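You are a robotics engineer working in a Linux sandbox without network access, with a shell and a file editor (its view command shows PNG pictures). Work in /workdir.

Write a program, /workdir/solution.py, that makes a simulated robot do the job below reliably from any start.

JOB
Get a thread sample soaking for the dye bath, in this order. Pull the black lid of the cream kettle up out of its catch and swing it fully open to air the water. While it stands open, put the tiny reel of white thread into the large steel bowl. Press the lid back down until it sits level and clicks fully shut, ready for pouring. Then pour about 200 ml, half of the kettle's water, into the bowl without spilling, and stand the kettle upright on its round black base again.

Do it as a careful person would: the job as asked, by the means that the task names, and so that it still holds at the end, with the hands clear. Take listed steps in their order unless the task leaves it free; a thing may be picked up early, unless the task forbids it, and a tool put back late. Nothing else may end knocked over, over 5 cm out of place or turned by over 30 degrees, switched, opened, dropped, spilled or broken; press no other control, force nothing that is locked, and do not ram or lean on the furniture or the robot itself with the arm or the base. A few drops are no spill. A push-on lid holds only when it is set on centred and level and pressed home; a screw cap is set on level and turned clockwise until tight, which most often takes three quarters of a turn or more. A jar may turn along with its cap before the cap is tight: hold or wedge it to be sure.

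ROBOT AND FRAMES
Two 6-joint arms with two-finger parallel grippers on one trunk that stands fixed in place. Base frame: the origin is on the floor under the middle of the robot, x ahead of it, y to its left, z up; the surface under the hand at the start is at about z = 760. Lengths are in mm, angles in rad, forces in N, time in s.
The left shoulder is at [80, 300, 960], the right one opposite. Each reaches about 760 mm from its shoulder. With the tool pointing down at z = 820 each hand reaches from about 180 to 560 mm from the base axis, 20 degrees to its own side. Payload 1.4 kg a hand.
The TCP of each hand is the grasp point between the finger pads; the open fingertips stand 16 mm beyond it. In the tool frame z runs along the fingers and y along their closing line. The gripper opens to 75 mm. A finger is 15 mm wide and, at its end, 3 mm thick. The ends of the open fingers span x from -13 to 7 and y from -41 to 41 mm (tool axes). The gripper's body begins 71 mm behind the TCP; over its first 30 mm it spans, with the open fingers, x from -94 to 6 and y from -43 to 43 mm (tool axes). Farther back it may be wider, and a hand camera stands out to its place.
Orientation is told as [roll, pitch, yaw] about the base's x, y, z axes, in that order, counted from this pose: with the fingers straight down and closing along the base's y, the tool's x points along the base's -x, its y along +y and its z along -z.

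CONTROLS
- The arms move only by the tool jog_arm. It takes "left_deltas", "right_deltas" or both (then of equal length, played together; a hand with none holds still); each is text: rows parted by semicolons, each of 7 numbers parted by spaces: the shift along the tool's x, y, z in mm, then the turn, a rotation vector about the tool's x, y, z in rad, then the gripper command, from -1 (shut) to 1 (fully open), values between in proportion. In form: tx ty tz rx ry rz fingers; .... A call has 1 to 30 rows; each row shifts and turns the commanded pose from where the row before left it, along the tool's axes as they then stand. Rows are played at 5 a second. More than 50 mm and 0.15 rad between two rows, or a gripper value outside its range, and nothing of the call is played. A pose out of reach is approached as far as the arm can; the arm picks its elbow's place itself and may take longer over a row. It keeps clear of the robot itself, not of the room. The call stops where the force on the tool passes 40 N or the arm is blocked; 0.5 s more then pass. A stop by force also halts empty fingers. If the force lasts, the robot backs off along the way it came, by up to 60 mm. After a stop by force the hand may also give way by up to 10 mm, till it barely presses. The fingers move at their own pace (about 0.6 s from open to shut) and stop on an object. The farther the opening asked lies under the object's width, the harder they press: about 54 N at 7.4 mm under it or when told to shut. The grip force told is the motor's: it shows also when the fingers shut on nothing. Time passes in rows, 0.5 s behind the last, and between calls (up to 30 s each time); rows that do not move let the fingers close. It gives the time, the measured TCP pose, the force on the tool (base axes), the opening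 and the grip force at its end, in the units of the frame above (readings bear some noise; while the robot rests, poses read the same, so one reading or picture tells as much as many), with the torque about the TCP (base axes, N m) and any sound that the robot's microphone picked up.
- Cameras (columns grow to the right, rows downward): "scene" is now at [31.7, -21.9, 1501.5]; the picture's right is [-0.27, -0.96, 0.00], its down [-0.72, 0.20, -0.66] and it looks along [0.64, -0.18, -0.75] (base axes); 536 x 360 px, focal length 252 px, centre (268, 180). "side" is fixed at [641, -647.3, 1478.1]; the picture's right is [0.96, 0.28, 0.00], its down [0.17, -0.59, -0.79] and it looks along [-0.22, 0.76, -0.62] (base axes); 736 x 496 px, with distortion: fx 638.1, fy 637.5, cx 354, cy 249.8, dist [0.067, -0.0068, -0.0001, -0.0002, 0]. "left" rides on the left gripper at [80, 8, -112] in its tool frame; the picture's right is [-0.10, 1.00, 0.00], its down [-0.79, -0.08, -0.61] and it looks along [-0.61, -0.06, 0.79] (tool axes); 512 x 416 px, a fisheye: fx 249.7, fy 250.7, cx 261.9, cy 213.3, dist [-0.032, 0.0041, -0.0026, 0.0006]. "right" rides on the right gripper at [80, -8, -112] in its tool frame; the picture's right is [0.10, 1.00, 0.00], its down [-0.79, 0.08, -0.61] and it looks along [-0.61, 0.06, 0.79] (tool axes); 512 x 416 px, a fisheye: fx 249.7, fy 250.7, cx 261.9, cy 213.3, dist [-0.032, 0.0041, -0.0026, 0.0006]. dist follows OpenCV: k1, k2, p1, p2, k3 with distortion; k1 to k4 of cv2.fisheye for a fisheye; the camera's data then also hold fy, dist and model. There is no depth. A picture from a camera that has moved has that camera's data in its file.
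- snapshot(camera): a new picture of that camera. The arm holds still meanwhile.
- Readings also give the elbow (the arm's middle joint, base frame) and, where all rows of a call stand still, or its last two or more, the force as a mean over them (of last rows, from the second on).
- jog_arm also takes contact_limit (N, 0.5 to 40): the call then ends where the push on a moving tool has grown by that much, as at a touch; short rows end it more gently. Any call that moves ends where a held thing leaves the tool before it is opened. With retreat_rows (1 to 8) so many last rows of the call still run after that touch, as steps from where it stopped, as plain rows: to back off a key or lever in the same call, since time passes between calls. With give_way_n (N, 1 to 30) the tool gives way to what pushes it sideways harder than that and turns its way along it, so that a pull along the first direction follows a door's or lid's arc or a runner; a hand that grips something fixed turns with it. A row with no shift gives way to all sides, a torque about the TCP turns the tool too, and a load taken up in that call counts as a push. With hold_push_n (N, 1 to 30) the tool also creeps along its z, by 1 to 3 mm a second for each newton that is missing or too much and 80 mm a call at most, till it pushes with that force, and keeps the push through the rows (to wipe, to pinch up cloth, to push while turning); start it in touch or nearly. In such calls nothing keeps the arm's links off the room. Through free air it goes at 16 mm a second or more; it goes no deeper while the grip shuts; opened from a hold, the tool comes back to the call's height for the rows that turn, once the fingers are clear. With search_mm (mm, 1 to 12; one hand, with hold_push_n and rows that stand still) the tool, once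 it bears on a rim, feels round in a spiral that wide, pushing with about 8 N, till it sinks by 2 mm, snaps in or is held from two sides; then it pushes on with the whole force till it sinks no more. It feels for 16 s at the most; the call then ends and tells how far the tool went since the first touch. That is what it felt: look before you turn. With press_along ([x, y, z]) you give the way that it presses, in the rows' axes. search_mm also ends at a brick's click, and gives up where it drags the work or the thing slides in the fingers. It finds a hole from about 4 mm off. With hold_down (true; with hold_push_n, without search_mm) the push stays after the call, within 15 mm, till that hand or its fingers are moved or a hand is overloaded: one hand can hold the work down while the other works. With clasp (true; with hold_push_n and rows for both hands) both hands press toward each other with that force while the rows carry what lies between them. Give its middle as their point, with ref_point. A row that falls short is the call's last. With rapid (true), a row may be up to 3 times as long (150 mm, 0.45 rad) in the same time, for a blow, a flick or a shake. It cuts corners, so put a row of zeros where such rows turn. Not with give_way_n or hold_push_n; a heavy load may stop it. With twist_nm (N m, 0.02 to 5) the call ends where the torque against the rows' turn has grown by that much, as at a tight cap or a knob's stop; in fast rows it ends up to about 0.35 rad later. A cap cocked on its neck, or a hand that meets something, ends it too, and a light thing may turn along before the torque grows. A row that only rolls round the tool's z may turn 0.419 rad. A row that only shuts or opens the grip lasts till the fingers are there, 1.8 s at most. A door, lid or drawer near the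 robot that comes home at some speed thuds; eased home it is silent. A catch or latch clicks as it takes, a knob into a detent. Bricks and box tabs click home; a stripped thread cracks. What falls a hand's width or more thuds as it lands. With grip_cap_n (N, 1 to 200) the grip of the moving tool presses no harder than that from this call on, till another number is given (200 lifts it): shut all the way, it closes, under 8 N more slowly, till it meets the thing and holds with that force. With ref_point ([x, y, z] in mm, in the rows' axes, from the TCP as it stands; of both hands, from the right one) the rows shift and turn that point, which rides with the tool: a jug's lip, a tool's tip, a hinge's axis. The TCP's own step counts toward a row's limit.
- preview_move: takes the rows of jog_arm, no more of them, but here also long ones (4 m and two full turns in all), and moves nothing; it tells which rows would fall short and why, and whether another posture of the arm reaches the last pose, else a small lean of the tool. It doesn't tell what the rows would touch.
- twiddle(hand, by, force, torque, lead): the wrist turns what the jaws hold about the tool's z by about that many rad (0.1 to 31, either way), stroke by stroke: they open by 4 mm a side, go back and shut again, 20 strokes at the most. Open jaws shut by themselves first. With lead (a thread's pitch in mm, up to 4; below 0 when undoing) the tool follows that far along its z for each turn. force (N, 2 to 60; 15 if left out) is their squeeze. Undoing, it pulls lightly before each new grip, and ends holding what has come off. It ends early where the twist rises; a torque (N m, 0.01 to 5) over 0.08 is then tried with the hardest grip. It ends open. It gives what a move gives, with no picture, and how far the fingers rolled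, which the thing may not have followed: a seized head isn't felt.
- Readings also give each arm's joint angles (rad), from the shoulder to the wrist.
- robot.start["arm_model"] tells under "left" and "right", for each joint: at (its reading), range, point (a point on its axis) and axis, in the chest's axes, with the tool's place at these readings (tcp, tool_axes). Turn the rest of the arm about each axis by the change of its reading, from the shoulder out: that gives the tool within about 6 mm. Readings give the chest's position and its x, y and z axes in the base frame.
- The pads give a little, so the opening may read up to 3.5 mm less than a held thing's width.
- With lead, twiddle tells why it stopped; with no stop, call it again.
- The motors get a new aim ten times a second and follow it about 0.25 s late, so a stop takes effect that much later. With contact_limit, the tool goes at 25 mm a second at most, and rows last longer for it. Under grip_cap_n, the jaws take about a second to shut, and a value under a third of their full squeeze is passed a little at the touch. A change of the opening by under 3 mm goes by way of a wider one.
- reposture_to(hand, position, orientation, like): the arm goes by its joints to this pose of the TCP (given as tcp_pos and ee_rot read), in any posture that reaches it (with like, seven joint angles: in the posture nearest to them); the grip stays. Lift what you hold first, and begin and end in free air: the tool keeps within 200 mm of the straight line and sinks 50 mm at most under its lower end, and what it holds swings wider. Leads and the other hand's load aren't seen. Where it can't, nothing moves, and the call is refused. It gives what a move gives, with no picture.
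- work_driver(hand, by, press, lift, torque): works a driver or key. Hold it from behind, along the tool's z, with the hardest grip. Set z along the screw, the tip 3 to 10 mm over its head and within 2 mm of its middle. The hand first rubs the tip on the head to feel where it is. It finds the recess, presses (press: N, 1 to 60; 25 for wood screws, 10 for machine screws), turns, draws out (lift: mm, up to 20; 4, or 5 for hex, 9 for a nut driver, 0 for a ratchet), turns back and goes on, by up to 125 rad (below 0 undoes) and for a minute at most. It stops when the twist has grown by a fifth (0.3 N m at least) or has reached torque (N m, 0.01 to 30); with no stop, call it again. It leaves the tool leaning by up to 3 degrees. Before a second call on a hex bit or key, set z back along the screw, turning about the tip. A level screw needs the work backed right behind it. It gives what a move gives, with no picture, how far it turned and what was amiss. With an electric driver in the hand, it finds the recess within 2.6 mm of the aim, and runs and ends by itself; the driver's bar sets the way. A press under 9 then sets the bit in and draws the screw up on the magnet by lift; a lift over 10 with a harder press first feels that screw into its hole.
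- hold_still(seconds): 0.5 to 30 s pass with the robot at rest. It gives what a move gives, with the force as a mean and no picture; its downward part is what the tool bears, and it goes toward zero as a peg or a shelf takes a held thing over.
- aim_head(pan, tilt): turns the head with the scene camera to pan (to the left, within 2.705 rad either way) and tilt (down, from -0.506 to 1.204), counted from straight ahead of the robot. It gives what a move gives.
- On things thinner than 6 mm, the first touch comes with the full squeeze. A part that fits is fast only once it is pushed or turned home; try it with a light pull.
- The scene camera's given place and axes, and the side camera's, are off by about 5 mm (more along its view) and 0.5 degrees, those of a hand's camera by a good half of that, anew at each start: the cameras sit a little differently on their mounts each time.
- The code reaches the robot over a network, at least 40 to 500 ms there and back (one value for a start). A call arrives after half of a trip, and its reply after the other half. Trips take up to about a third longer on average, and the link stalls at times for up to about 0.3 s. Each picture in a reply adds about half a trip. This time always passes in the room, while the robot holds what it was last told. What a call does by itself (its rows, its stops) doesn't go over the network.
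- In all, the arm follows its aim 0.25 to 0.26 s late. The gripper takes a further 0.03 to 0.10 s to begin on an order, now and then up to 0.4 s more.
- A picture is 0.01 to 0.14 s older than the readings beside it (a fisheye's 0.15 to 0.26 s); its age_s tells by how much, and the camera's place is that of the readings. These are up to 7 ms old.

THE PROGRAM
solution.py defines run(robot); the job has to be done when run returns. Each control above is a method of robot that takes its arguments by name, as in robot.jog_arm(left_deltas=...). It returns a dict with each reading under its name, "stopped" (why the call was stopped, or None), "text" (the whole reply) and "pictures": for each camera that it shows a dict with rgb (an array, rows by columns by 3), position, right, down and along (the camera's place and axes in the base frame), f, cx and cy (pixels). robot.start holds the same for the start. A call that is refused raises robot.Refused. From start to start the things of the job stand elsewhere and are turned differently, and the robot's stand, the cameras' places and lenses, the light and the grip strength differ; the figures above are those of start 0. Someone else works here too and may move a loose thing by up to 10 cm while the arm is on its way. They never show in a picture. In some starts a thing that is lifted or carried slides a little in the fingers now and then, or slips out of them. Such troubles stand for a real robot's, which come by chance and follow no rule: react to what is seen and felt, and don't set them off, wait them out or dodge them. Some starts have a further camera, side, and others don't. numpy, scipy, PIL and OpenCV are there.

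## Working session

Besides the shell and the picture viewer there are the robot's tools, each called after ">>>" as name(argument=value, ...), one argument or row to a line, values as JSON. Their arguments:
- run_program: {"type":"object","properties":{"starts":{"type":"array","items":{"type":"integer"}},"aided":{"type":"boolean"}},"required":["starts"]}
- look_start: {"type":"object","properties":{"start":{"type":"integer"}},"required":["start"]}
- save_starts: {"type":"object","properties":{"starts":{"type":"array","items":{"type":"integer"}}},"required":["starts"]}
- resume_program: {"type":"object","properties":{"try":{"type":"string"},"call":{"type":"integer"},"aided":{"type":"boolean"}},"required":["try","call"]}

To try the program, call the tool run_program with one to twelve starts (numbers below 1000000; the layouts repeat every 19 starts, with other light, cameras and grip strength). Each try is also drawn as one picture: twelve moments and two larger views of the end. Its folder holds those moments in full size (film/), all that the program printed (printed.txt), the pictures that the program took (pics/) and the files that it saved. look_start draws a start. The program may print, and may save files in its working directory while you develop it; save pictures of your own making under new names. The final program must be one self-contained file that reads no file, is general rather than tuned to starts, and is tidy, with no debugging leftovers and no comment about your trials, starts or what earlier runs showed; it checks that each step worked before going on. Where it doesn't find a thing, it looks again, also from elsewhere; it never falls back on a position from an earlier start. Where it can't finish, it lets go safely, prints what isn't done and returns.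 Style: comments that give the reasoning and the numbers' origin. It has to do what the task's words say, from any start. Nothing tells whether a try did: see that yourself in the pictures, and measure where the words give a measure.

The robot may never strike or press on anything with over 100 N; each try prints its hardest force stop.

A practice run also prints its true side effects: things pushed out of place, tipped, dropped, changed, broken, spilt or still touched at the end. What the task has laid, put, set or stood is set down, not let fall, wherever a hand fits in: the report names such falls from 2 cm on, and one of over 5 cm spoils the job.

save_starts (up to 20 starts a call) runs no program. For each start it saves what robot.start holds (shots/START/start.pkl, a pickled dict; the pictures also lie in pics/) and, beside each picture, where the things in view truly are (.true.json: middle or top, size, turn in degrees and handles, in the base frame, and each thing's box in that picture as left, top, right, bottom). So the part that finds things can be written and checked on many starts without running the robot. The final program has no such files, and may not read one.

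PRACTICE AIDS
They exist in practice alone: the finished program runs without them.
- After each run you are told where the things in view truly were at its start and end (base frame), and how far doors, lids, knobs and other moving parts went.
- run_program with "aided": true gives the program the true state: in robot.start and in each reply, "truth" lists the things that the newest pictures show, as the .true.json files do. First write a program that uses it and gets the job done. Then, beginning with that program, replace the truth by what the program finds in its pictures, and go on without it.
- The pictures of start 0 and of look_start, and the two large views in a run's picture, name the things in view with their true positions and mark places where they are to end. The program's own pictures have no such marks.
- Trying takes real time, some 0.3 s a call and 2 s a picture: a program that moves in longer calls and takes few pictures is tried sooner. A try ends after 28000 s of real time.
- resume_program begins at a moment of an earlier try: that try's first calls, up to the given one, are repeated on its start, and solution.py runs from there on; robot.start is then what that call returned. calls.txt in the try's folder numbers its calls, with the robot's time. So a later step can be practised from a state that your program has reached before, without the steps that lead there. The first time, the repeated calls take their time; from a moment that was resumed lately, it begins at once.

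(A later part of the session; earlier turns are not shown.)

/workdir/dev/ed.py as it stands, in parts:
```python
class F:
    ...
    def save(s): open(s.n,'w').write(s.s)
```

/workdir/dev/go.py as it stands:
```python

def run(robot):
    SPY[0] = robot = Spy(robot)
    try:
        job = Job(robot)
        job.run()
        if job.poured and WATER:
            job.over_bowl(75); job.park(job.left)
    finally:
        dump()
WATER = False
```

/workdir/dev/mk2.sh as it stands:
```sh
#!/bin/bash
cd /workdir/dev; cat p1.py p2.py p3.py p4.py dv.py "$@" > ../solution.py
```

>>> run_program(
  starts=[105531,747113,757614,522437,90246,303773,86500,721643,194323,671745,832169,844135],
)

```text
start 105531: the program ran to its end; ended at 258 s after 175 calls; force stops 0; side effects: none; picture: runs/047_start105531/film.png
truly, at the start (base frame, mm): kettle lid middle [511.0, -93.0, 975.0], turned to -0.0 degrees (shut 0.0, open 82.0); thread spool middle [373.0, 356.0, 781.0], turned 101.0 degrees; dye bowl middle [514.0, 181.0, 822.0], turned 178.0 degrees; kettle middle [510.0, -121.0, 874.0], turned -90.0 degrees; kettle plug middle [490.0, -330.0, 781.0], turned -90.0 degrees; kettle switch middle [413.0, -145.0, 798.0], turned to 0.0 degrees (shut 0.0, open 14.0); kettle base cord middle [519.0, -218.0, 769.0]; kettle base middle [510.0, -90.0, 771.0], turned -90.0 degrees; ball winder crank middle [610.0, -570.0, 823.0], turned to 0.0 degrees (shut 0.0, open 360.0); ball winder core middle [690.0, -130.0, 807.0], turned -90.0 degrees; ball winder core middle [750.0, -210.0, 807.0], turned -90.0 degrees; ball winder chuck middle [760.0, -498.0, 811.0], turned to 0.0 degrees (shut 0.0, open 360.0)
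truly, at the end (base frame, mm): kettle lid middle [509.0, -94.0, 975.0], turned to -0.0 degrees (shut 0.0, open 82.0); thread spool middle [552.0, 181.0, 778.0], turned -28.0 degrees; dye bowl middle [514.0, 181.0, 822.0], turned 178.0 degrees; kettle middle [510.0, -122.0, 874.0], turned -88.0 degrees; kettle plug middle [490.0, -330.0, 781.0], turned -90.0 degrees; ball winder crank middle [610.0, -570.0, 823.0], turned to 0.0 degrees (shut 0.0, open 360.0); kettle switch middle [414.0, -150.0, 798.0], turned to 0.0 degrees (shut 0.0, open 14.0); kettle base cord middle [519.0, -218.0, 769.0]; taut yarn hank middle [626.0, 650.0, 813.0], turned -90.0 degrees
truly, parts that move: kettle lid turns from 0 (shut) to 82 (open) degrees: -0 at the start, -0 to 82 on the way, -0 at the end; kettle switch turns from 0 (shut) to 14 (open) degrees: 0 at the start, 0 to 0 on the way, 0 at the end; ball winder crank turns from 0 (shut) to 360 (open) degrees: 0 at the start, 0 to 0 on the way, 0 at the end; ball winder chuck turns from 0 (shut) to 360 (open) degrees: 0 at the start, 0 to 0 on the way, 0 at the end
done

start 747113: the program ran to its end; ended at 291 s after 178 calls; force stops 0; side effects: none; picture: runs/047_start747113/film.png
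truly, at the start (base frame, mm): kettle lid middle [611.0, -93.0, 975.0], turned to -0.0 degrees (shut 0.0, open 82.0); thread spool middle [439.0, 192.0, 781.0], turned 16.0 degrees; dye bowl middle [630.0, 170.0, 822.0], turned -90.0 degrees; kettle middle [610.0, -121.0, 874.0], turned -90.0 degrees; kettle switch middle [513.0, -145.0, 798.0], turned to 0.0 degrees (shut 0.0, open 14.0); kettle plug middle [590.0, -330.0, 781.0], turned -90.0 degrees; kettle base cord middle [619.0, -218.0, 769.0]; kettle base middle [610.0, -90.0, 771.0], turned -90.0 degrees; ball winder crank middle [710.0, -570.0, 823.0], turned to 0.0 degrees (shut 0.0, open 360.0); ball winder core middle [790.0, -130.0, 807.0], turned -90.0 degrees
truly, at the end (base frame, mm): kettle lid middle [610.0, -94.0, 975.0], turned to -0.0 degrees (shut 0.0, open 82.0); thread spool middle [663.0, 172.0, 778.0], turned 148.0 degrees; dye bowl middle [630.0, 170.0, 822.0], turned -90.0 degrees; kettle middle [608.0, -122.0, 874.0], turned -92.0 degrees; kettle plug middle [590.0, -330.0, 781.0], turned -90.0 degrees; kettle switch middle [511.0, -143.0, 798.0], turned to 0.0 degrees (shut 0.0, open 14.0); ball winder crank middle [710.0, -570.0, 823.0], turned to 0.0 degrees (shut 0.0, open 360.0); kettle base cord middle [619.0, -218.0, 769.0]
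truly, parts that move: kettle lid turns from 0 (shut) to 82 (open) degrees: -0 at the start, -0 to 82 on the way, -0 at the end; kettle switch turns from 0 (shut) to 14 (open) degrees: 0 at the start, 0 to 0 on the way, 0 at the end; ball winder crank turns from 0 (shut) to 360 (open) degrees: 0 at the start, 0 to 0 on the way, 0 at the end; ball winder chuck turns from 0 (shut) to 360 (open) degrees: 0 at the start, 0 to 0 on the way, 0 at the end
done

start 757614: the program ran to its end; ended at 258 s after 173 calls; force stops 0; side effects: none; picture: runs/047_start757614/film.png
truly, at the start (base frame, mm): kettle lid middle [611.0, -143.0, 975.0], turned to -0.0 degrees (shut 0.0, open 82.0); thread spool middle [418.0, 323.0, 781.0], turned -120.0 degrees; dye bowl middle [630.0, 120.0, 822.0], turned -90.0 degrees; kettle middle [610.0, -171.0, 874.0], turned -90.0 degrees; kettle switch middle [513.0, -195.0, 798.0], turned to 0.0 degrees (shut 0.0, open 14.0); kettle plug middle [590.0, -380.0, 781.0], turned -90.0 degrees; kettle base cord middle [619.0, -268.0, 769.0]; kettle base middle [610.0, -140.0, 771.0], turned -90.0 degrees; ball winder core middle [790.0, -180.0, 807.0], turned -90.0 degrees; taut yarn hank middle [726.0, 600.0, 813.0], turned -90.0 degrees; ball winder crank middle [710.0, -620.0, 823.0], turned to 0.0 degrees (shut 0.0, open 360.0)
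truly, at the end (base frame, mm): kettle lid middle [610.0, -144.0, 975.0], turned to -0.0 degrees (shut 0.0, open 82.0); thread spool middle [668.0, 116.0, 778.0], turned 141.0 degrees; dye bowl middle [630.0, 120.0, 822.0], turned -90.0 degrees; kettle middle [608.0, -172.0, 874.0], turned -92.0 degrees; kettle plug middle [590.0, -380.0, 781.0], turned -90.0 degrees; kettle switch middle [511.0, -192.0, 798.0], turned to 0.0 degrees (shut 0.0, open 14.0); kettle base cord middle [619.0, -268.0, 769.0]
truly, parts that move: kettle lid turns from 0 (shut) to 82 (open) degrees: -0 at the start, -0 to 82 on the way, -0 at the end; kettle switch turns from 0 (shut) to 14 (open) degrees: 0 at the start, 0 to 0 on the way, 0 at the end; ball winder crank turns from 0 (shut) to 360 (open) degrees: 0 at the start, 0 to 0 on the way, 0 at the end; ball winder chuck turns from 0 (shut) to 360 (open) degrees: 0 at the start, 0 to 0 on the way, 0 at the end
done

start 522437: the program ran to its end; ended at 263 s after 183 calls; force stops 0; side effects: none; picture: runs/047_start522437/film.png
truly, at the start (base frame, mm): kettle lid middle [561.0, -143.0, 975.0], turned to -0.0 degrees (shut 0.0, open 82.0); thread spool middle [390.0, 99.0, 781.0], turned 139.0 degrees; dye bowl middle [571.0, 143.0, 822.0], turned 178.0 degrees; kettle middle [560.0, -171.0, 874.0], turned -90.0 degrees; kettle switch middle [463.0, -195.0, 798.0], turned to 0.0 degrees (shut 0.0, open 14.0); kettle plug middle [540.0, -380.0, 781.0], turned -90.0 degrees; kettle base cord middle [569.0, -268.0, 769.0]; kettle base middle [560.0, -140.0, 771.0], turned -90.0 degrees; ball winder core middle [740.0, -180.0, 807.0], turned -90.0 degrees; ball winder core middle [800.0,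 -260.0, 807.0], turned -90.0 degrees; taut yarn hank middle [676.0, 600.0, 813.0], turned -90.0 degrees; ball winder crank middle [660.0, -620.0, 823.0], turned to 0.0 degrees (shut 0.0, open 360.0)
truly, at the end (base frame, mm): kettle lid middle [561.0, -145.0, 975.0], turned to -0.0 degrees (shut 0.0, open 82.0); thread spool middle [602.0, 158.0, 778.0], turned -29.0 degrees; dye bowl middle [571.0, 143.0, 822.0], turned 178.0 degrees; kettle middle [561.0, -173.0, 874.0], turned -89.0 degrees; kettle plug middle [540.0, -380.0, 781.0], turned -90.0 degrees; kettle switch middle [465.0, -198.0, 798.0], turned to 0.0 degrees (shut 0.0, open 14.0); kettle base cord middle [569.0, -268.0, 769.0]; ball winder crank middle [660.0, -620.0, 823.0], turned to 0.0 degrees (shut 0.0, open 360.0); taut yarn hank middle [676.0, 600.0, 813.0], turned -90.0 degrees
truly, parts that move: kettle lid turns from 0 (shut) to 82 (open) degrees: -0 at the start, -0 to 82 on the way, -0 at the end; kettle switch turns from 0 (shut) to 14 (open) degrees: 0 at the start, 0 to 0 on the way, 0 at the end; ball winder crank turns from 0 (shut) to 360 (open) degrees: 0 at the start, 0 to 0 on the way, 0 at the end; ball winder chuck turns from 0 (shut) to 360 (open) degrees: 0 at the start, 0 to 0 on the way, 0 at the end
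done

start 90246: the program ran to its end; ended at 274 s after 175 calls; force stops 0; side effects: none; picture: runs/047_start90246/film.png
truly, at the start (base frame, mm): kettle lid middle [561.0, -93.0, 975.0], turned to -0.0 degrees (shut 0.0, open 82.0); thread spool middle [342.0, 359.0, 781.0], turned -43.0 degrees; dye bowl middle [561.0, 171.0, 822.0], turned -100.0 degrees; kettle middle [560.0, -121.0, 874.0], turned -90.0 degrees; kettle plug middle [540.0, -330.0, 781.0], turned -90.0 degrees; kettle switch middle [463.0, -145.0, 798.0], turned to 0.0 degrees (shut 0.0, open 14.0); kettle base cord middle [569.0, -218.0, 769.0]; kettle base middle [560.0, -90.0, 771.0], turned -90.0 degrees; ball winder crank middle [660.0, -570.0, 823.0], turned to 0.0 degrees (shut 0.0, open 360.0); ball winder core middle [740.0, -130.0, 807.0], turned -90.0 degrees; ball winder core middle [800.0, -210.0, 807.0], turned -90.0 degrees
truly, at the end (base frame, mm): kettle lid middle [561.0, -93.0, 975.0], turned to -0.0 degrees (shut 0.0, open 82.0); thread spool middle [595.0, 170.0, 778.0], turned 129.0 degrees; dye bowl middle [561.0, 171.0, 822.0], turned -100.0 degrees; kettle middle [560.0, -121.0, 874.0], turned -90.0 degrees; kettle plug middle [540.0, -330.0, 781.0], turned -90.0 degrees; ball winder crank middle [660.0, -570.0, 823.0], turned to 0.0 degrees (shut 0.0, open 360.0); kettle switch middle [463.0, -144.0, 798.0], turned to 0.0 degrees (shut 0.0, open 14.0); kettle base cord middle [569.0, -218.0, 769.0]
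truly, parts that move: kettle lid turns from 0 (shut) to 82 (open) degrees: -0 at the start, -0 to 81.9 on the way, -0 at the end; kettle switch turns from 0 (shut) to 14 (open) degrees: 0 at the start, 0 to 0 on the way, 0 at the end; ball winder crank turns from 0 (shut) to 360 (open) degrees: 0 at the start, 0 to 0 on the way, 0 at the end; ball winder chuck turns from 0 (shut) to 360 (open) degrees: 0 at the start, 0 to 0 on the way, 0 at the end
done

start 303773: the program ran to its end; ended at 300 s after 191 calls; force stops 0; side effects: none; picture: runs/047_start303773/film.png
truly, at the start (base frame, mm): kettle lid middle [611.0, -93.0, 975.0], turned to -0.0 degrees (shut 0.0, open 82.0); thread spool middle [449.0, 92.0, 781.0], turned 157.0 degrees; dye bowl middle [667.0, 194.0, 822.0], turned 6.0 degrees; kettle middle [610.0, -121.0, 874.0], turned -90.0 degrees; kettle switch middle [513.0, -145.0, 798.0], turned to 0.0 degrees (shut 0.0, open 14.0); kettle plug middle [590.0, -330.0, 781.0], turned -90.0 degrees; kettle base cord middle [619.0, -218.0, 769.0]; kettle base middle [610.0, -90.0, 771.0], turned -90.0 degrees; ball winder crank middle [710.0, -570.0, 823.0], turned to 0.0 degrees (shut 0.0, open 360.0); ball winder core middle [790.0, -130.0, 807.0], turned -90.0 degrees
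truly, at the end (base frame, mm): kettle lid middle [616.0, -95.0, 975.0], turned to -0.0 degrees (shut 0.0, open 82.0); thread spool middle [694.0, 210.0, 778.0], turned 142.0 degrees; dye bowl middle [667.0, 194.0, 822.0], turned 6.0 degrees; kettle middle [613.0, -123.0, 874.0], turned -94.0 degrees; kettle plug middle [590.0, -330.0, 781.0], turned -90.0 degrees; kettle switch middle [515.0, -140.0, 798.0], turned to 0.0 degrees (shut 0.0, open 14.0); ball winder crank middle [710.0, -570.0, 823.0], turned to 0.0 degrees (shut 0.0, open 360.0); kettle base cord middle [619.0, -218.0, 769.0]
truly, parts that move: kettle lid turns from 0 (shut) to 82 (open) degrees: -0 at the start, -0 to 82 on the way, -0 at the end; kettle switch turns from 0 (shut) to 14 (open) degrees: 0 at the start, 0 to 0 on the way, 0 at the end; ball winder crank turns from 0 (shut) to 360 (open) degrees: 0 at the start, 0 to 0 on the way, 0 at the end; ball winder chuck turns from 0 (shut) to 360 (open) degrees: 0 at the start, 0 to 0 on the way, 0 at the end
put the reel into the bowl: the thing is not where it was
done

start 86500: the program ran to its end; ended at 314 s after 174 calls; force stops 0; side effects: none; picture: runs/047_start86500/film.png
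truly, at the start (base frame, mm): kettle lid middle [561.0, -143.0, 975.0], turned to -0.0 degrees (shut 0.0, open 82.0); thread spool middle [412.0, 253.0, 781.0], turned 74.0 degrees; dye bowl middle [590.0, 125.0, 822.0], turned 174.0 degrees; kettle middle [560.0, -171.0, 874.0], turned -90.0 degrees; kettle switch middle [463.0, -195.0, 798.0], turned to 0.0 degrees (shut 0.0, open 14.0); kettle plug middle [540.0, -380.0, 781.0], turned -90.0 degrees; kettle base cord middle [569.0, -268.0, 769.0]; kettle base middle [560.0, -140.0, 771.0], turned -90.0 degrees; ball winder core middle [740.0, -180.0, 807.0], turned -90.0 degrees; ball winder core middle [800.0, -260.0, 807.0], turned -90.0 degrees; ball winder crank middle [660.0, -620.0, 823.0], turned to 0.0 degrees (shut 0.0, open 360.0); taut yarn hank middle [676.0, 600.0, 813.0], turned -90.0 degrees
truly, at the end (base frame, mm): kettle lid middle [564.0, -144.0, 975.0], turned to -0.0 degrees (shut 0.0, open 82.0); thread spool middle [625.0, 124.0, 778.0], turned -36.0 degrees; dye bowl middle [590.0, 125.0, 822.0], turned 174.0 degrees; kettle middle [564.0, -172.0, 874.0], turned -89.0 degrees; kettle plug middle [540.0, -380.0, 781.0], turned -90.0 degrees; kettle switch middle [468.0, -198.0, 798.0], turned to 0.0 degrees (shut 0.0, open 14.0); kettle base cord middle [569.0, -268.0, 769.0]; ball winder crank middle [660.0, -620.0, 823.0], turned to 0.0 degrees (shut 0.0, open 360.0); taut yarn hank middle [676.0, 600.0, 813.0], turned -90.0 degrees
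truly, parts that move: kettle lid turns from 0 (shut) to 82 (open) degrees: -0 at the start, -0 to 82 on the way, -0 at the end; kettle switch turns from 0 (shut) to 14 (open) degrees: 0 at the start, 0 to 0 on the way, 0 at the end; ball winder crank turns from 0 (shut) to 360 (open) degrees: 0 at the start, 0 to 0 on the way, 0 at the end; ball winder chuck turns from 0 (shut) to 360 (open) degrees: 0 at the start, 0 to 0 on the way, 0 at the end
done

start 721643: the program ran to its end; ended at 322 s after 190 calls; force stops 0; side effects: none; picture: runs/047_start721643/film.png
truly, at the start (base frame, mm): kettle lid middle [561.0, -93.0, 975.0], turned to -0.0 degrees (shut 0.0, open 82.0); thread spool middle [416.0, 174.0, 781.0], turned 157.0 degrees; dye bowl middle [593.0, 196.0, 822.0], turned 94.0 degrees; kettle middle [560.0, -121.0, 874.0], turned -90.0 degrees; kettle plug middle [540.0, -330.0, 781.0], turned -90.0 degrees; kettle switch middle [463.0, -145.0, 798.0], turned to 0.0 degrees (shut 0.0, open 14.0); kettle base cord middle [569.0, -218.0, 769.0]; kettle base middle [560.0, -90.0, 771.0], turned -90.0 degrees; ball winder crank middle [660.0, -570.0, 823.0], turned to 0.0 degrees (shut 0.0, open 360.0); ball winder core middle [740.0, -130.0, 807.0], turned -90.0 degrees; ball winder core middle [800.0, -210.0, 807.0], turned -90.0 degrees
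truly, at the end (base frame, mm): kettle lid middle [562.0, -96.0, 975.0], turned to -0.0 degrees (shut 0.0, open 82.0); thread spool middle [629.0, 205.0, 778.0], turned -26.0 degrees; dye bowl middle [593.0, 196.0, 822.0], turned 93.0 degrees; kettle middle [562.0, -124.0, 874.0], turned -91.0 degrees; kettle plug middle [540.0, -330.0, 781.0], turned -90.0 degrees; ball winder crank middle [660.0, -570.0, 823.0], turned to 0.0 degrees (shut 0.0, open 360.0); kettle switch middle [465.0, -147.0, 798.0], turned to 0.0 degrees (shut 0.0, open 14.0); kettle base cord middle [569.0, -218.0, 769.0]; taut yarn hank middle [676.0, 650.0, 813.0], turned -90.0 degrees
truly, parts that move: kettle lid turns from 0 (shut) to 82 (open) degrees: -0 at the start, -0 to 82 on the way, -0 at the end; kettle switch turns from 0 (shut) to 14 (open) degrees: 0 at the start, 0 to 0 on the way, 0 at the end; ball winder crank turns from 0 (shut) to 360 (open) degrees: 0 at the start, 0 to 0 on the way, 0 at the end; ball winder chuck turns from 0 (shut) to 360 (open) degrees: 0 at the start, 0 to 0 on the way, 0 at the end
put the reel into the bowl: it found no way there; nothing moved
done

start 194323: the program ran to its end; ended at 340 s after 188 calls; force stops 0; side effects: none; picture: runs/047_start194323/film.png
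truly, at the start (base frame, mm): kettle lid middle [561.0, -143.0, 975.0], turned to -0.0 degrees (shut 0.0, open 82.0); thread spool middle [387.0, 154.0, 781.0], turned -9.0 degrees; dye bowl middle [571.0, 110.0, 822.0], turned -96.0 degrees; kettle middle [560.0, -171.0, 874.0], turned -90.0 degrees; kettle switch middle [463.0, -195.0, 798.0], turned to 0.0 degrees (shut 0.0, open 14.0); kettle plug middle [540.0, -380.0, 781.0], turned -90.0 degrees; kettle base cord middle [569.0, -268.0, 769.0]; kettle base middle [560.0, -140.0, 771.0], turned -90.0 degrees; ball winder core middle [740.0, -180.0, 807.0], turned -90.0 degrees; ball winder core middle [800.0, -260.0, 807.0], turned -90.0 degrees; taut yarn hank middle [676.0, 600.0, 813.0], turned -90.0 degrees; ball winder crank middle [660.0, -620.0, 823.0], turned to 0.0 degrees (shut 0.0, open 360.0)
truly, at the end (base frame, mm): kettle lid middle [559.0, -143.0, 975.0], turned to -0.0 degrees (shut 0.0, open 82.0); thread spool middle [589.0, 112.0, 778.0], turned -52.0 degrees; dye bowl middle [571.0, 110.0, 822.0], turned -96.0 degrees; kettle middle [561.0, -171.0, 874.0], turned -84.0 degrees; kettle plug middle [540.0, -380.0, 781.0], turned -90.0 degrees; kettle switch middle [467.0, -204.0, 798.0], turned to 0.0 degrees (shut 0.0, open 14.0); kettle base cord middle [569.0, -268.0, 769.0]; ball winder crank middle [660.0, -620.0, 823.0], turned to 0.0 degrees (shut 0.0, open 360.0); taut yarn hank middle [676.0, 600.0, 813.0], turned -90.0 degrees
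truly, parts that move: kettle lid turns from 0 (shut) to 82 (open) degrees: -0 at the start, -0 to 82 on the way, -0 at the end; kettle switch turns from 0 (shut) to 14 (open) degrees: 0 at the start, 0 to 0 on the way, 0 at the end; ball winder crank turns from 0 (shut) to 360 (open) degrees: 0 at the start, 0 to 0 on the way, 0 at the end; ball winder chuck turns from 0 (shut) to 360 (open) degrees: 0 at the start, 0 to 0 on the way, 0 at the end; spool winder run key slides from 0 (shut) to 2 (open) mm: -0 at the start, -0 to -0 on the way, -0 at the end
put the reel into the bowl: the thing is not where it was
done

start 671745: the program ran to its end; ended at 270 s after 184 calls; force stops 0; side effects: none; picture: runs/047_start671745/film.png
truly, at the start (base frame, mm): kettle lid middle [561.0, -143.0, 975.0], turned to -0.0 degrees (shut 0.0, open 82.0); thread spool middle [393.0, 220.0, 781.0], turned -48.0 degrees; dye bowl middle [580.0, 120.0, 822.0], turned -90.0 degrees; kettle middle [560.0, -171.0, 874.0], turned -90.0 degrees; kettle switch middle [463.0, -195.0, 798.0], turned to 0.0 degrees (shut 0.0, open 14.0); kettle plug middle [540.0, -380.0, 781.0], turned -90.0 degrees; kettle base cord middle [569.0, -268.0, 769.0]; kettle base middle [560.0, -140.0, 771.0], turned -90.0 degrees; ball winder core middle [740.0, -180.0, 807.0], turned -90.0 degrees; ball winder core middle [800.0, -260.0, 807.0], turned -90.0 degrees; ball winder crank middle [660.0, -620.0, 823.0], turned to 0.0 degrees (shut 0.0, open 360.0); taut yarn hank middle [676.0, 600.0, 813.0], turned -90.0 degrees
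truly, at the end (base frame, mm): kettle lid middle [563.0, -140.0, 975.0], turned to -0.0 degrees (shut 0.0, open 82.0); thread spool middle [616.0, 112.0, 778.0], turned 145.0 degrees; dye bowl middle [580.0, 120.0, 822.0], turned -90.0 degrees; kettle middle [562.0, -168.0, 874.0], turned -89.0 degrees; kettle plug middle [540.0, -380.0, 781.0], turned -90.0 degrees; kettle switch middle [466.0, -194.0, 798.0], turned to 0.0 degrees (shut 0.0, open 14.0); kettle base cord middle [569.0, -268.0, 769.0]; ball winder crank middle [660.0, -620.0, 823.0], turned to 0.0 degrees (shut 0.0, open 360.0); taut yarn hank middle [676.0, 600.0, 813.0], turned -90.0 degrees
truly, parts that move: kettle lid turns from 0 (shut) to 82 (open) degrees: -0 at the start, -0 to 82 on the way, -0 at the end; kettle switch turns from 0 (shut) to 14 (open) degrees: 0 at the start, 0 to 0 on the way, 0 at the end; ball winder crank turns from 0 (shut) to 360 (open) degrees: 0 at the start, 0 to 0 on the way, 0 at the end; ball winder chuck turns from 0 (shut) to 360 (open) degrees: 0 at the start, 0 to 0 on the way, 0 at the end
done

start 832169: the program ran to its end; ended at 276 s after 177 calls; force stops 0; side effects: none; picture: runs/047_start832169/film.png
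truly, at the start (base frame, mm): kettle lid middle [611.0, -143.0, 975.0], turned to -0.0 degrees (shut 0.0, open 82.0); thread spool middle [454.0, 37.0, 781.0], turned -80.0 degrees; dye bowl middle [637.0, 129.0, 822.0], turned 172.0 degrees; kettle middle [610.0, -171.0, 874.0], turned -90.0 degrees; kettle switch middle [513.0, -195.0, 798.0], turned to 0.0 degrees (shut 0.0, open 14.0); kettle plug middle [590.0, -380.0, 781.0], turned -90.0 degrees; kettle base cord middle [619.0, -268.0, 769.0]; kettle base middle [610.0, -140.0, 771.0], turned -90.0 degrees; ball winder core middle [790.0, -180.0, 807.0], turned -90.0 degrees; ball winder crank middle [710.0, -620.0, 823.0], turned to 0.0 degrees (shut 0.0, open 360.0); taut yarn hank middle [726.0, 600.0, 813.0], turned -90.0 degrees
truly, at the end (base frame, mm): kettle lid middle [612.0, -144.0, 975.0], turned to -0.0 degrees (shut 0.0, open 82.0); thread spool middle [666.0, 138.0, 778.0], turned 132.0 degrees; dye bowl middle [637.0, 129.0, 822.0], turned 172.0 degrees; kettle middle [612.0, -172.0, 874.0], turned -89.0 degrees; kettle plug middle [590.0, -380.0, 781.0], turned -90.0 degrees; kettle switch middle [516.0, -198.0, 798.0], turned to 0.0 degrees (shut 0.0, open 14.0); kettle base cord middle [619.0, -268.0, 769.0]
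truly, parts that move: kettle lid turns from 0 (shut) to 82 (open) degrees: -0 at the start, -0 to 82 on the way, -0 at the end; kettle switch turns from 0 (shut) to 14 (open) degrees: 0 at the start, 0 to 0 on the way, 0 at the end; ball winder crank turns from 0 (shut) to 360 (open) degrees: 0 at the start, 0 to 0 on the way, 0 at the end; ball winder chuck turns from 0 (shut) to 360 (open) degrees: 0 at the start, 0 to 0 on the way, 0 at the end; spool winder run key slides from 0 (shut) to 2 (open) mm: -0 at the start, -0 to -0 on the way, -0 at the end
done

start 844135: the program ran to its end; ended at 295 s after 176 calls; force stops 0; side effects: none; picture: runs/047_start844135/film.png
truly, at the start (base frame, mm): kettle lid middle [611.0, -143.0, 975.0], turned to -0.0 degrees (shut 0.0, open 82.0); thread spool middle [394.0, 193.0, 781.0], turned 99.0 degrees; dye bowl middle [654.0, 111.0, 822.0], turned -171.0 degrees; kettle middle [610.0, -171.0, 874.0], turned -90.0 degrees; kettle switch middle [513.0, -195.0, 798.0], turned to 0.0 degrees (shut 0.0, open 14.0); kettle plug middle [590.0, -380.0, 781.0], turned -90.0 degrees; kettle base cord middle [619.0, -268.0, 769.0]; kettle base middle [610.0, -140.0, 771.0], turned -90.0 degrees; ball winder core middle [790.0, -180.0, 807.0], turned -90.0 degrees; ball winder crank middle [710.0, -620.0, 823.0], turned to 0.0 degrees (shut 0.0, open 360.0)
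truly, at the end (base frame, mm): kettle lid middle [610.0, -144.0, 975.0], turned to -0.0 degrees (shut 0.0, open 82.0); thread spool middle [685.0, 113.0, 778.0], turned -56.0 degrees; dye bowl middle [654.0, 111.0, 822.0], turned -171.0 degrees; kettle middle [610.0, -172.0, 874.0], turned -88.0 degrees; kettle plug middle [590.0, -380.0, 781.0], turned -90.0 degrees; kettle switch middle [514.0, -199.0, 798.0], turned to 0.0 degrees (shut 0.0, open 14.0); kettle base cord middle [619.0, -267.0, 769.0]
truly, parts that move: kettle lid turns from 0 (shut) to 82 (open) degrees: -0 at the start, -0 to 82 on the way, -0 at the end; kettle switch turns from 0 (shut) to 14 (open) degrees: 0 at the start, 0 to 0 on the way, 0 at the end; ball winder crank turns from 0 (shut) to 360 (open) degrees: 0 at the start, 0 to 0 on the way, 0 at the end; ball winder chuck turns from 0 (shut) to 360 (open) degrees: 0 at the start, 0 to 0 on the way, 0 at the end; spool winder run key slides from 0 (shut) to 2 (open) mm: -0 at the start, -0 to -0 on the way, -0 at the end
done
```

```bash
cd /workdir/dev; cat t48.py; cat strip.py; ls ../runs/047_start303773 ../runs/047_start303773/film; ls ../runs/047_start303773/pics | grep png | tr '\n' ' '; for s in 303773 721643 194323; do echo; echo == $s; sed -n 30,80p ../runs/047_start$s/calls.txt | cut -c1-110; done
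```

```text
exec(open('/workdir/dev/show.py').read().split("if __name__")[0])
ims=[]
for d in sorted(glob.glob(f'/workdir/runs/{sys.argv[1]}*')):
    L=pickle.load(open(d+'/log.pkl','rb'))
    E=[e for e in L if e['camera']=='left' and e['fits'] and e['fits'][0]['name']=='bowl_shape' and e['read']['left_tcp_pos'][0]>430]
    row=[]
    for e in (E[-2],E[-1]):
        f=e['fits'][0]; v=logview(e); v.pose=Pose(*f['view']); B=Pose(*f['pose'])
        # unwrap the bowl's inner wall: rows = height, columns = angle
        zs=np.arange(3,45,0.15); a=np.radians(np.arange(0,360,.6)); r=np.interp(zs,WALL[:,1],WALL[:,0])
        P=np.stack([r[:,None]*np.cos(a),r[:,None]*np.sin(a),zs[:,None]+0*a],-1)
        im=sample(v.rgb,v.project(B(P)))[::-1]; im=np.clip((im-60)*1.3,0,255).astype(np.uint8).copy()
        for z in range(5,45,5):
            y=len(zs)-1-int((z-3)/.15); cv2.line(im,(0,y),(10,y),(255,0,0)); cv2.putText(im,str(z),(12,y+4),0,.35,(255,0,0))
        c=v.project(B(UP*10)).astype(int); crop=cv2.resize(v.rgb[max(c[1]-70,0):c[1]+70,c[0]-70:c[0]+70].astype(np.uint8),(280,280),interpolation=cv2.INTER_CUBIC)
        row.append(np.hstack([crop,im]))
    ims.append(np.hstack([row[0][:,:280],row[1]]))
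from PIL import Image
Image.fromarray(np.vstack(ims)).save('/tmp/a.png')
zs=np.arange(3,40,.1); r=np.interp(zs,WALL[:,1],WALL[:,0]); V=np.cumsum(np.pi*r*r*.1)/1000
print([(z,round(float(np.interp(z,zs,V)))) for z in (14,16,17,18,19,20,22,24)])
#!/usr/bin/env python3
import sys,glob,cv2,numpy as np
from PIL import Image
run=sys.argv[1]; ims=[]
for n in sys.argv[2:]:
    f=glob.glob(f'/workdir/runs/{run}/pics/{int(n):03d}_*.png')[0]; im=np.array(Image.open(f).convert('RGB'))
    if 'scene' in f: im=cv2.resize(im[60:260,160:400],(300,250))
    else: im=cv2.resize(np.ascontiguousarray(im[::-1,::-1][150:416,70:390]),(300,250))
    im=(255*(im/255.)**.8).astype(np.uint8); cv2.putText(im,n,(4,16),0,.55,(255,255,0),2); ims.append(im)
while len(ims)%5: ims.append(0*ims[0])
Image.fromarray(np.vstack([np.hstack(ims[i:i+5]) for i in range(0,len(ims),5)])).save('/tmp/a.png')
../runs/047_start303773:
calls.txt
film
film.png
pics
printed.txt
solution.py

../runs/047_start303773/film:
00_0s.png
01_19s.png
02_44s.png
03_60s.png
04_77s.png
05_103s.png
06_123s.png
07_156s.png
08_185s.png
09_210s.png
10_262s.png
11_300s.png
000_left.png 000_right.png 000_scene.png 000_side.png 007_scene.png 011_right.png 014_right.png 017_right.png 019_right.png 031_right.png 036_scene.png 039_scene.png 041_left.png 046_left.png 049_left.png 054_scene.png 057_scene.png 059_left.png 064_left.png 067_left.png 076_left.png 080_left.png 091_left.png 096_scene.png 100_right.png 102_right.png 105_right.png 108_right.png 119_right.png 124_scene.png 128_left.png 131_right.png 134_right.png 140_left.png 142_left.png 144_left.png 146_left.png 148_left.png 151_left.png 153_left.png 155_left.png 157_left.png 159_left.png 161_left.png 164_left.png 166_left.png 168_left.png 170_left.png 172_left.png 174_left.png 177_left.png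 179_left.png 181_left.png 184_left.png 186_left.png 188_left.png 190_left.png 192_left.png 194_left.png 196_left.png 198_left.png 201_left.png 203_left.png 205_left.png 207_left.png 209_left.png 211_left.png 213_left.png 218_left.png 
== 303773
30 60.4 s aim_head
31 60.5 s snapshot
32 64.2 s jog_arm
33 64.3 s snapshot
34 70.2 s jog_arm
35 71.0 s jog_arm
36 71.9 s jog_arm
37 72.0 s snapshot
38 73.6 s jog_arm
39 74.5 s jog_arm
40 74.6 s snapshot
41 77.2 s jog_arm
42 80.4 s jog_arm
43 81.5 s aim_head
44 81.7 s snapshot
45 90.6 s aim_head
46 90.7 s snapshot
47 95.5 s jog_arm
48 95.6 s snapshot
49 102.7 s jog_arm
50 103.5 s jog_arm
51 104.5 s jog_arm
52 104.6 s snapshot
53 106.1 s jog_arm
54 107.0 s jog_arm
55 107.1 s snapshot
56 109.0 s jog_arm
57 110.1 s jog_arm
58 112.5 s jog_arm
59 117.1 s jog_arm
60 117.9 s jog_arm
61 119.0 s jog_arm
62 119.1 s snapshot
63 121.4 s jog_arm
64 122.2 s jog_arm
65 123.2 s jog_arm
66 123.4 s snapshot
67 126.9 s jog_arm
68 127.7 s jog_arm
69 128.9 s jog_arm
70 130.8 s jog_arm
71 133.4 s jog_arm
72 135.3 s jog_arm
73 136.1 s jog_arm
74 137.2 s jog_arm
75 137.3 s snapshot
76 140.0 s jog_arm
77 144.5 s jog_arm
78 145.6 s aim_head
79 145.7 s snapshot
80 156.1 s jog_arm

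== 721643
30 56.8 s jog_arm
31 58.1 s aim_head
32 58.3 s snapshot
33 67.5 s aim_head
34 67.7 s snapshot
35 71.2 s jog_arm
36 71.5 s snapshot
37 78.2 s jog_arm
38 79.1 s jog_arm
39 79.4 s snapshot
40 80.8 s jog_arm
41 83.4 s jog_arm
42 86.4 s jog_arm
43 87.8 s aim_head
44 88.1 s snapshot
45 97.3 s aim_head
46 97.6 s snapshot
47 101.4 s jog_arm
48 101.6 s snapshot
49 109.3 s jog_arm
50 110.3 s jog_arm
51 110.5 s snapshot
52 112.3 s jog_arm
53 112.6 s snapshot
54 114.8 s jog_arm
55 115.8 s jog_arm
56 116.9 s jog_arm
57 119.3 s jog_arm
58 124.7 s jog_arm
59 125.6 s jog_arm
60 126.6 s jog_arm
61 126.9 s snapshot
62 128.8 s jog_arm
63 129.8 s jog_arm
64 130.0 s snapshot
65 133.2 s jog_arm
66 134.2 s jog_arm
67 135.5 s jog_arm
68 136.7 s jog_arm
69 139.5 s jog_arm
70 141.1 s jog_arm
71 142.1 s jog_arm
72 143.0 s jog_arm
73 143.2 s snapshot
74 145.7 s jog_arm
75 150.3 s jog_arm
76 151.5 s aim_head
77 151.8 s snapshot
78 162.5 s jog_arm
79 162.7 s snapshot
80 165.8 s jog_arm

== 194323
30 67.0 s snapshot
31 70.5 s jog_arm
32 70.9 s snapshot
33 77.5 s jog_arm
34 78.5 s jog_arm
35 79.6 s jog_arm
36 80.0 s snapshot
37 81.9 s jog_arm
38 83.0 s jog_arm
39 83.4 s snapshot
40 86.3 s jog_arm
41 89.8 s jog_arm
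42 91.2 s aim_head
43 91.6 s snapshot
44 100.8 s aim_head
45 101.2 s snapshot
46 105.2 s jog_arm
47 105.6 s snapshot
48 112.0 s jog_arm
49 113.1 s jog_arm
50 114.2 s jog_arm
51 114.6 s snapshot
52 116.5 s jog_arm
53 116.9 s snapshot
54 119.2 s jog_arm
55 120.3 s jog_arm
56 122.1 s jog_arm
57 124.7 s jog_arm
58 129.1 s jog_arm
59 130.1 s jog_arm
60 130.4 s snapshot
61 132.3 s jog_arm
62 133.4 s jog_arm
63 133.8 s snapshot
64 137.0 s jog_arm
65 138.2 s jog_arm
66 139.4 s jog_arm
67 140.8 s jog_arm
68 142.5 s jog_arm
69 145.3 s jog_arm
70 147.0 s jog_arm
71 148.0 s jog_arm
72 149.1 s jog_arm
73 150.2 s jog_arm
74 150.5 s snapshot
75 152.9 s jog_arm
76 157.7 s jog_arm
77 159.2 s aim_head
78 159.5 s snapshot
79 170.2 s jog_arm
80 170.6 s snapshot
```

```bash
cd /workdir/dev; for s in 721643 194323; do ls ../runs/047_start$s/pics | grep png | sed -n 10,24p | tr '\n' ' '; echo; done
cat > t50.py <<'E'
import glob,sys,cv2,numpy as np
from PIL import Image
rows=[]
for s in (303773,721643,194323):
    fs=sorted(glob.glob(f'/workdir/runs/047_start{s}/pics/*.png'))
    fs=[f for f in fs if 33<int(f.split('/')[-1][:3])<70 and 'right' not in f.split('/')[-1]]
    sc=[f for f in fs if 'scene' in f]; le=[f for f in fs if 'left' in f.split('/')[-1]]
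    pick=sorted([sc[1],sc[3]]+le[:4])
    ims=[]
    for f in pick:
        im=np.array(Image.open(f).convert('RGB'))
        im=cv2.resize(im[60:300,110:398],(300,250)) if 'scene' in f else cv2.resize(np.ascontiguousarray(im[::-1,::-1][100:416,60:440]),(300,250))
        im=(255*(im/255.)**.8).astype(np.uint8); cv2.putText(im,f'{s} '+f.split('/')[-1][:3],(4,16),0,.55,(255,255,0),2); ims.append(im)
    rows.append(np.hstack(ims))
Image.fromarray(np.vstack(rows)).save('/tmp/a.png')
E
python3 t50.py
```

```text
035_right.png 040_scene.png 043_scene.png 045_left.png 049_left.png 056_scene.png 059_scene.png 061_left.png 065_left.png 067_left.png 077_left.png 080_left.png 091_left.png 096_scene.png 099_right.png 
030_right.png 035_scene.png 038_scene.png 040_left.png 045_left.png 049_left.png 054_scene.png 057_scene.png 059_left.png 064_left.png 066_left.png 075_left.png 078_left.png 091_left.png 096_scene.png 
```

View /tmp/a.png

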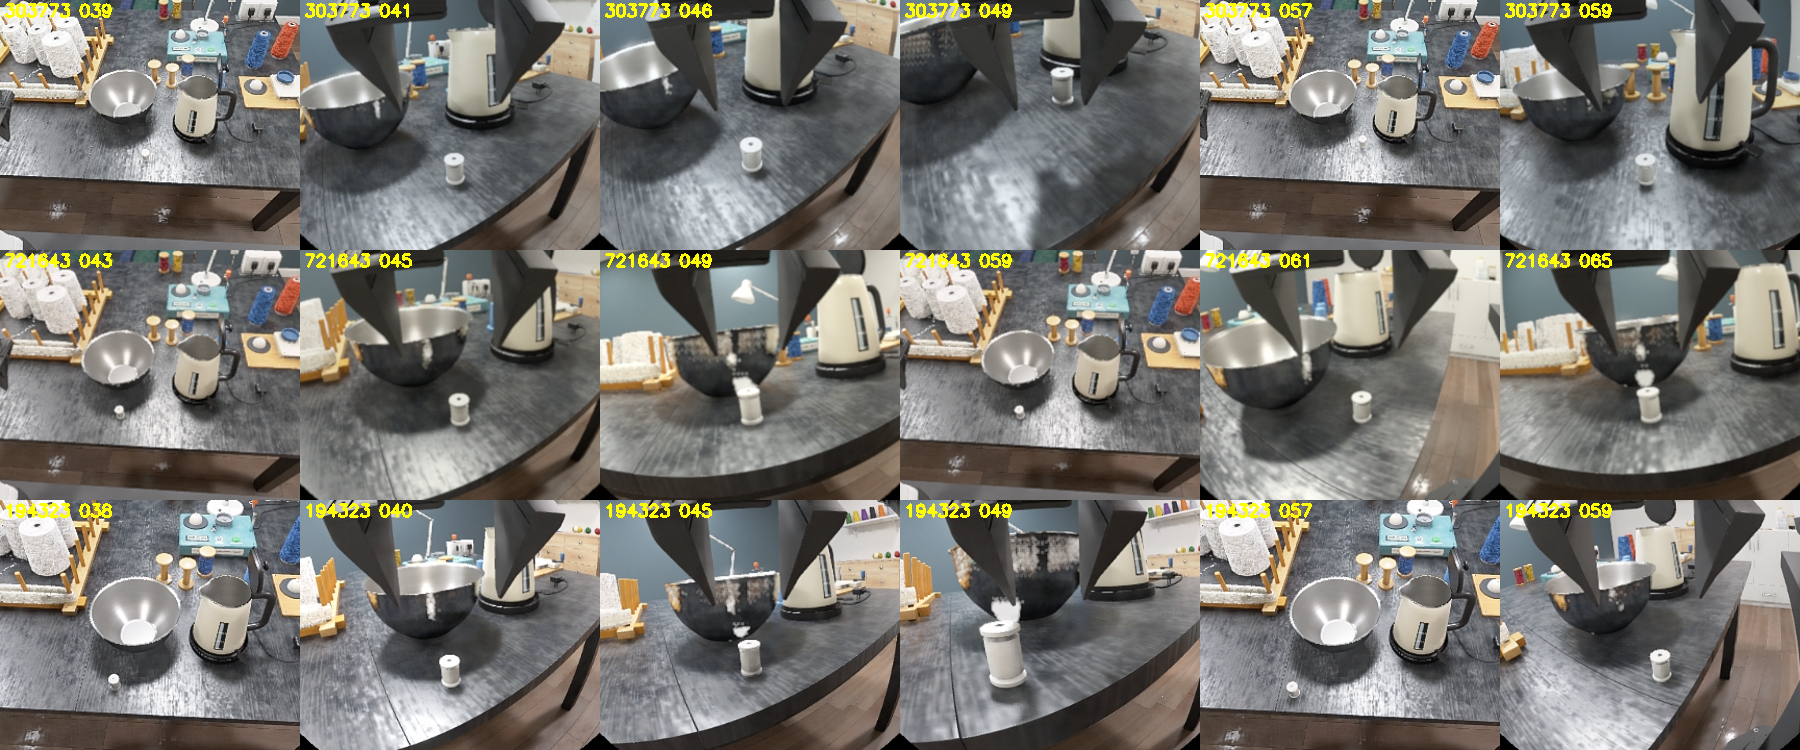

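```bash
cd /workdir/dev; ./mk2.sh go.py; sed -n 1,200p dv.py | head -90
```

```text
# ---- development hooks
import pickle, time
np.set_printoptions(precision=1, suppress=True, linewidth=200)
LOG = []
NOTES = []
def say(*a): NOTES.append(' '.join(str(x) for x in a))
class Spy:
    def __init__(s, robot):
        s.r = robot; s.start = robot.start; s.Refused = robot.Refused; s.n = 0; s.truth = {}; s.last = robot.start; s.take(robot.start); s.verbose = True
    def take(s, r):
        for t in r.get('truth', []): s.truth[t['name']] = t
    def __getattr__(s, name):
        f = getattr(s.r, name)
        def call(**kw):
            r = f(**kw); s.n += 1; s.take(r)
            if name == 'snapshot':
                LOG.append(dict(n=s.n, camera=kw['camera'], cam=r['pictures'][kw['camera']], read={k: v for k, v in s.last.items() if k not in ('pictures', 'truth')}, truth=r.get('truth'), fits=[]))
            elif name != 'preview_move':
                s.last = r
                extra = [l for l in r['text'].split('\n') if not l.startswith(('left_', 'right_', 'chest', 'head', 'time', 'right joints', 'left joints')) and l.strip()]
                if r['stopped'] or any('ound' in l or 'hear' in l or 'reach' in l for l in extra): say('   !!', s.n, r['time_s'], r['stopped'], extra)
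            return r
        return call
def st(a, tag=''):
    e = a.error(); l = a.command.minus(a.pose())
    say(f'{tag:10s} #{a.robot.n} t={a.readings["time_s"]:.1f}', a.pose().p, 'err', e[:3], np.degrees(e[3:]), 'lag', l[:3], np.degrees(l[3:]), 'F', a.read('wrist_force'), 'T', np.round(a.read('wrist_torque'), 2).tolist(), 'op', a.read('opening'), a.read('grasp_force'))
def tr(robot, *names):
    say('      ', *[(n, {k: v for k, v in robot.truth[n].items() if k in ('centre', 'tilt', 'yaw', 'now')}) for n in names])
def dump():
    pickle.dump(LOG, open('log.pkl', 'wb')); open('notes.txt', 'w').write('\n'.join(NOTES) + '\n')
SPY = [None]
def fmt(x):
    if isinstance(x, Pose): return f'<{x.p} {np.degrees(Rotation.from_matrix(x.R).as_euler("xyz"))}>'
    if isinstance(x, Arm):
        e = x.error(); l = x.command.minus(x.pose())
        return f'[{x.side} {x.pose().p} err {e[:3]} {np.degrees(e[3:])} lag {l[:3]} {np.degrees(l[3:])} F {x.read("wrist_force")} op {x.read("opening")}]'
    if isinstance(x, (float, np.floating)): return f'{x:.2f}'
    return str(x)
def note(*a):
    r = SPY[0]
    say(f'#{r.n} t={r.last["time_s"]:.0f}', *[fmt(x) for x in a])
    if a[0] == 'watch' and 'kettle' in r.truth:
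        k = true_kettle(r.truth); d = a[2].minus(k)
        NOTES[-1] = f'#{r.n} t={r.last["time_s"]:.0f} watch {a[1]:.2f} true {k.p} tilt {np.degrees(tilt_of(k)):.2f} lean {np.degrees(np.arcsin(k.R[2, 1])):.1f} | fit-true {d[:3]} {np.degrees(d[3:])} | err {a[4].error()[:3]} {np.degrees(a[4].error()[3:])} op {a[4].read("opening")} lead {a[4].lead[:3]} {np.degrees(a[4].lead[3:])}'
def kettle_points(T):
    return np.array([T['kettle']['handles'][0], T['kettle lid']['centre'], T['kettle lid']['handles'][0], T['kettle lid']['pivot'], T['kettle switch']['centre'], T['kettle switch']['handles'][0], T['kettle switch']['pivot']], float)
KP = standing(560, -140, 776, np.pi / 2).inv()(np.array([[560, -265, 889], [561, -143, 975], [560, -127, 998], [560, -202, 975], [463, -195, 798], [459, -198, 802], [497, -176, 798.]]))
def true_kettle(T):
    P = kettle_points(T); R = Rotation.align_vectors(P - P.mean(0), KP - KP.mean(0))[0].as_matrix()
    return Pose(P.mean(0) - R @ KP.mean(0), R)
_fit = fit
def fit(view, shape, guess, spread, width):
    pose, score = _fit(view, shape, guess, spread, width)
    name = shape.__qualname__.split('.')[0]
    if len(LOG) and LOG[-1]['camera'] == 'scene' and score < 0.6: return pose, score
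    if LOG:
        LOG[-1]['fits'].append(dict(name=name, guess=(guess.p, guess.R), pose=(pose.p, pose.R), score=score, spread=spread, width=width, view=(view.pose.p, view.pose.R),
            angle=shape.__closure__[0].cell_contents if shape.__closure__ else None))
        d = pose.minus(guess)
        if QUIET[0] is False: say(f'      fit #{SPY[0].n}', name, round(score, 2), d[:3], np.degrees(d[3:]))
    return pose, score
QUIET = [False]

def joints(a):
    q = a.read('joint angles'); here = a.chain(q)[0]
    qc = a.posture(here.moved(a.command.minus(a.pose())))[0]
    tool, J = a.chain(q); lift = 10 * UP
    tau = J.T @ np.r_[lift, np.cross(tool.R @ a.balance, lift)] / 1000
    return 'dq', np.degrees(qc - q)[JOINTS], 'dq10', np.degrees(tau / STIFFNESS), 'q', np.round(q[JOINTS], 2).tolist()

def DEV(job):
    job.left.look(); T = SPY[0].truth
    if 'kettle' in T: note('   rolled', true_kettle(T), T['dye bowl']['centre'], job.right)
```

>>> run_program(
  starts=[721643],
  aided=true,
)

```text
start 721643: the program ran to its end; ended at 320 s after 192 calls; force stops 0; side effects: none; picture: runs/048_start721643/film.png
truly, at the start (base frame, mm): kettle lid middle [561.0, -93.0, 975.0], turned to -0.0 degrees (shut 0.0, open 82.0); thread spool middle [416.0, 174.0, 781.0], turned 157.0 degrees; dye bowl middle [593.0, 196.0, 822.0], turned 94.0 degrees; kettle middle [560.0, -121.0, 874.0], turned -90.0 degrees; kettle plug middle [540.0, -330.0, 781.0], turned -90.0 degrees; kettle switch middle [463.0, -145.0, 798.0], turned to 0.0 degrees (shut 0.0, open 14.0); kettle base cord middle [569.0, -218.0, 769.0]; kettle base middle [560.0, -90.0, 771.0], turned -90.0 degrees; ball winder crank middle [660.0, -570.0, 823.0], turned to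 0.0 degrees (shut 0.0, open 360.0); ball winder core middle [740.0, -130.0, 807.0], turned -90.0 degrees; ball winder core middle [800.0, -210.0, 807.0], turned -90.0 degrees
truly, at the end (base frame, mm): kettle lid middle [560.0, -96.0, 975.0], turned to -0.0 degrees (shut 0.0, open 82.0); thread spool middle [623.0, 209.0, 778.0], turned -27.0 degrees; dye bowl middle [593.0, 196.0, 822.0], turned 93.0 degrees; kettle middle [560.0, -124.0, 874.0], turned -89.0 degrees; kettle plug middle [540.0, -330.0, 781.0], turned -90.0 degrees; ball winder crank middle [660.0, -570.0, 823.0], turned to 0.0 degrees (shut 0.0, open 360.0); kettle switch middle [464.0, -149.0, 798.0], turned to 0.0 degrees (shut 0.0, open 14.0); kettle base cord middle [569.0, -218.0, 769.0]
truly, parts that move: kettle lid turns from 0 (shut) to 82 (open) degrees: -0 at the start, -0 to 82 on the way, -0 at the end; kettle switch turns from 0 (shut) to 14 (open) degrees: 0 at the start, 0 to 0 on the way, 0 at the end; ball winder crank turns from 0 (shut) to 360 (open) degrees: 0 at the start, 0 to 0 on the way, 0 at the end; ball winder chuck turns from 0 (shut) to 360 (open) degrees: 0 at the start, 0 to 0 on the way, 0 at the end
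put the reel into the bowl: it found no way there; nothing moved
done
```

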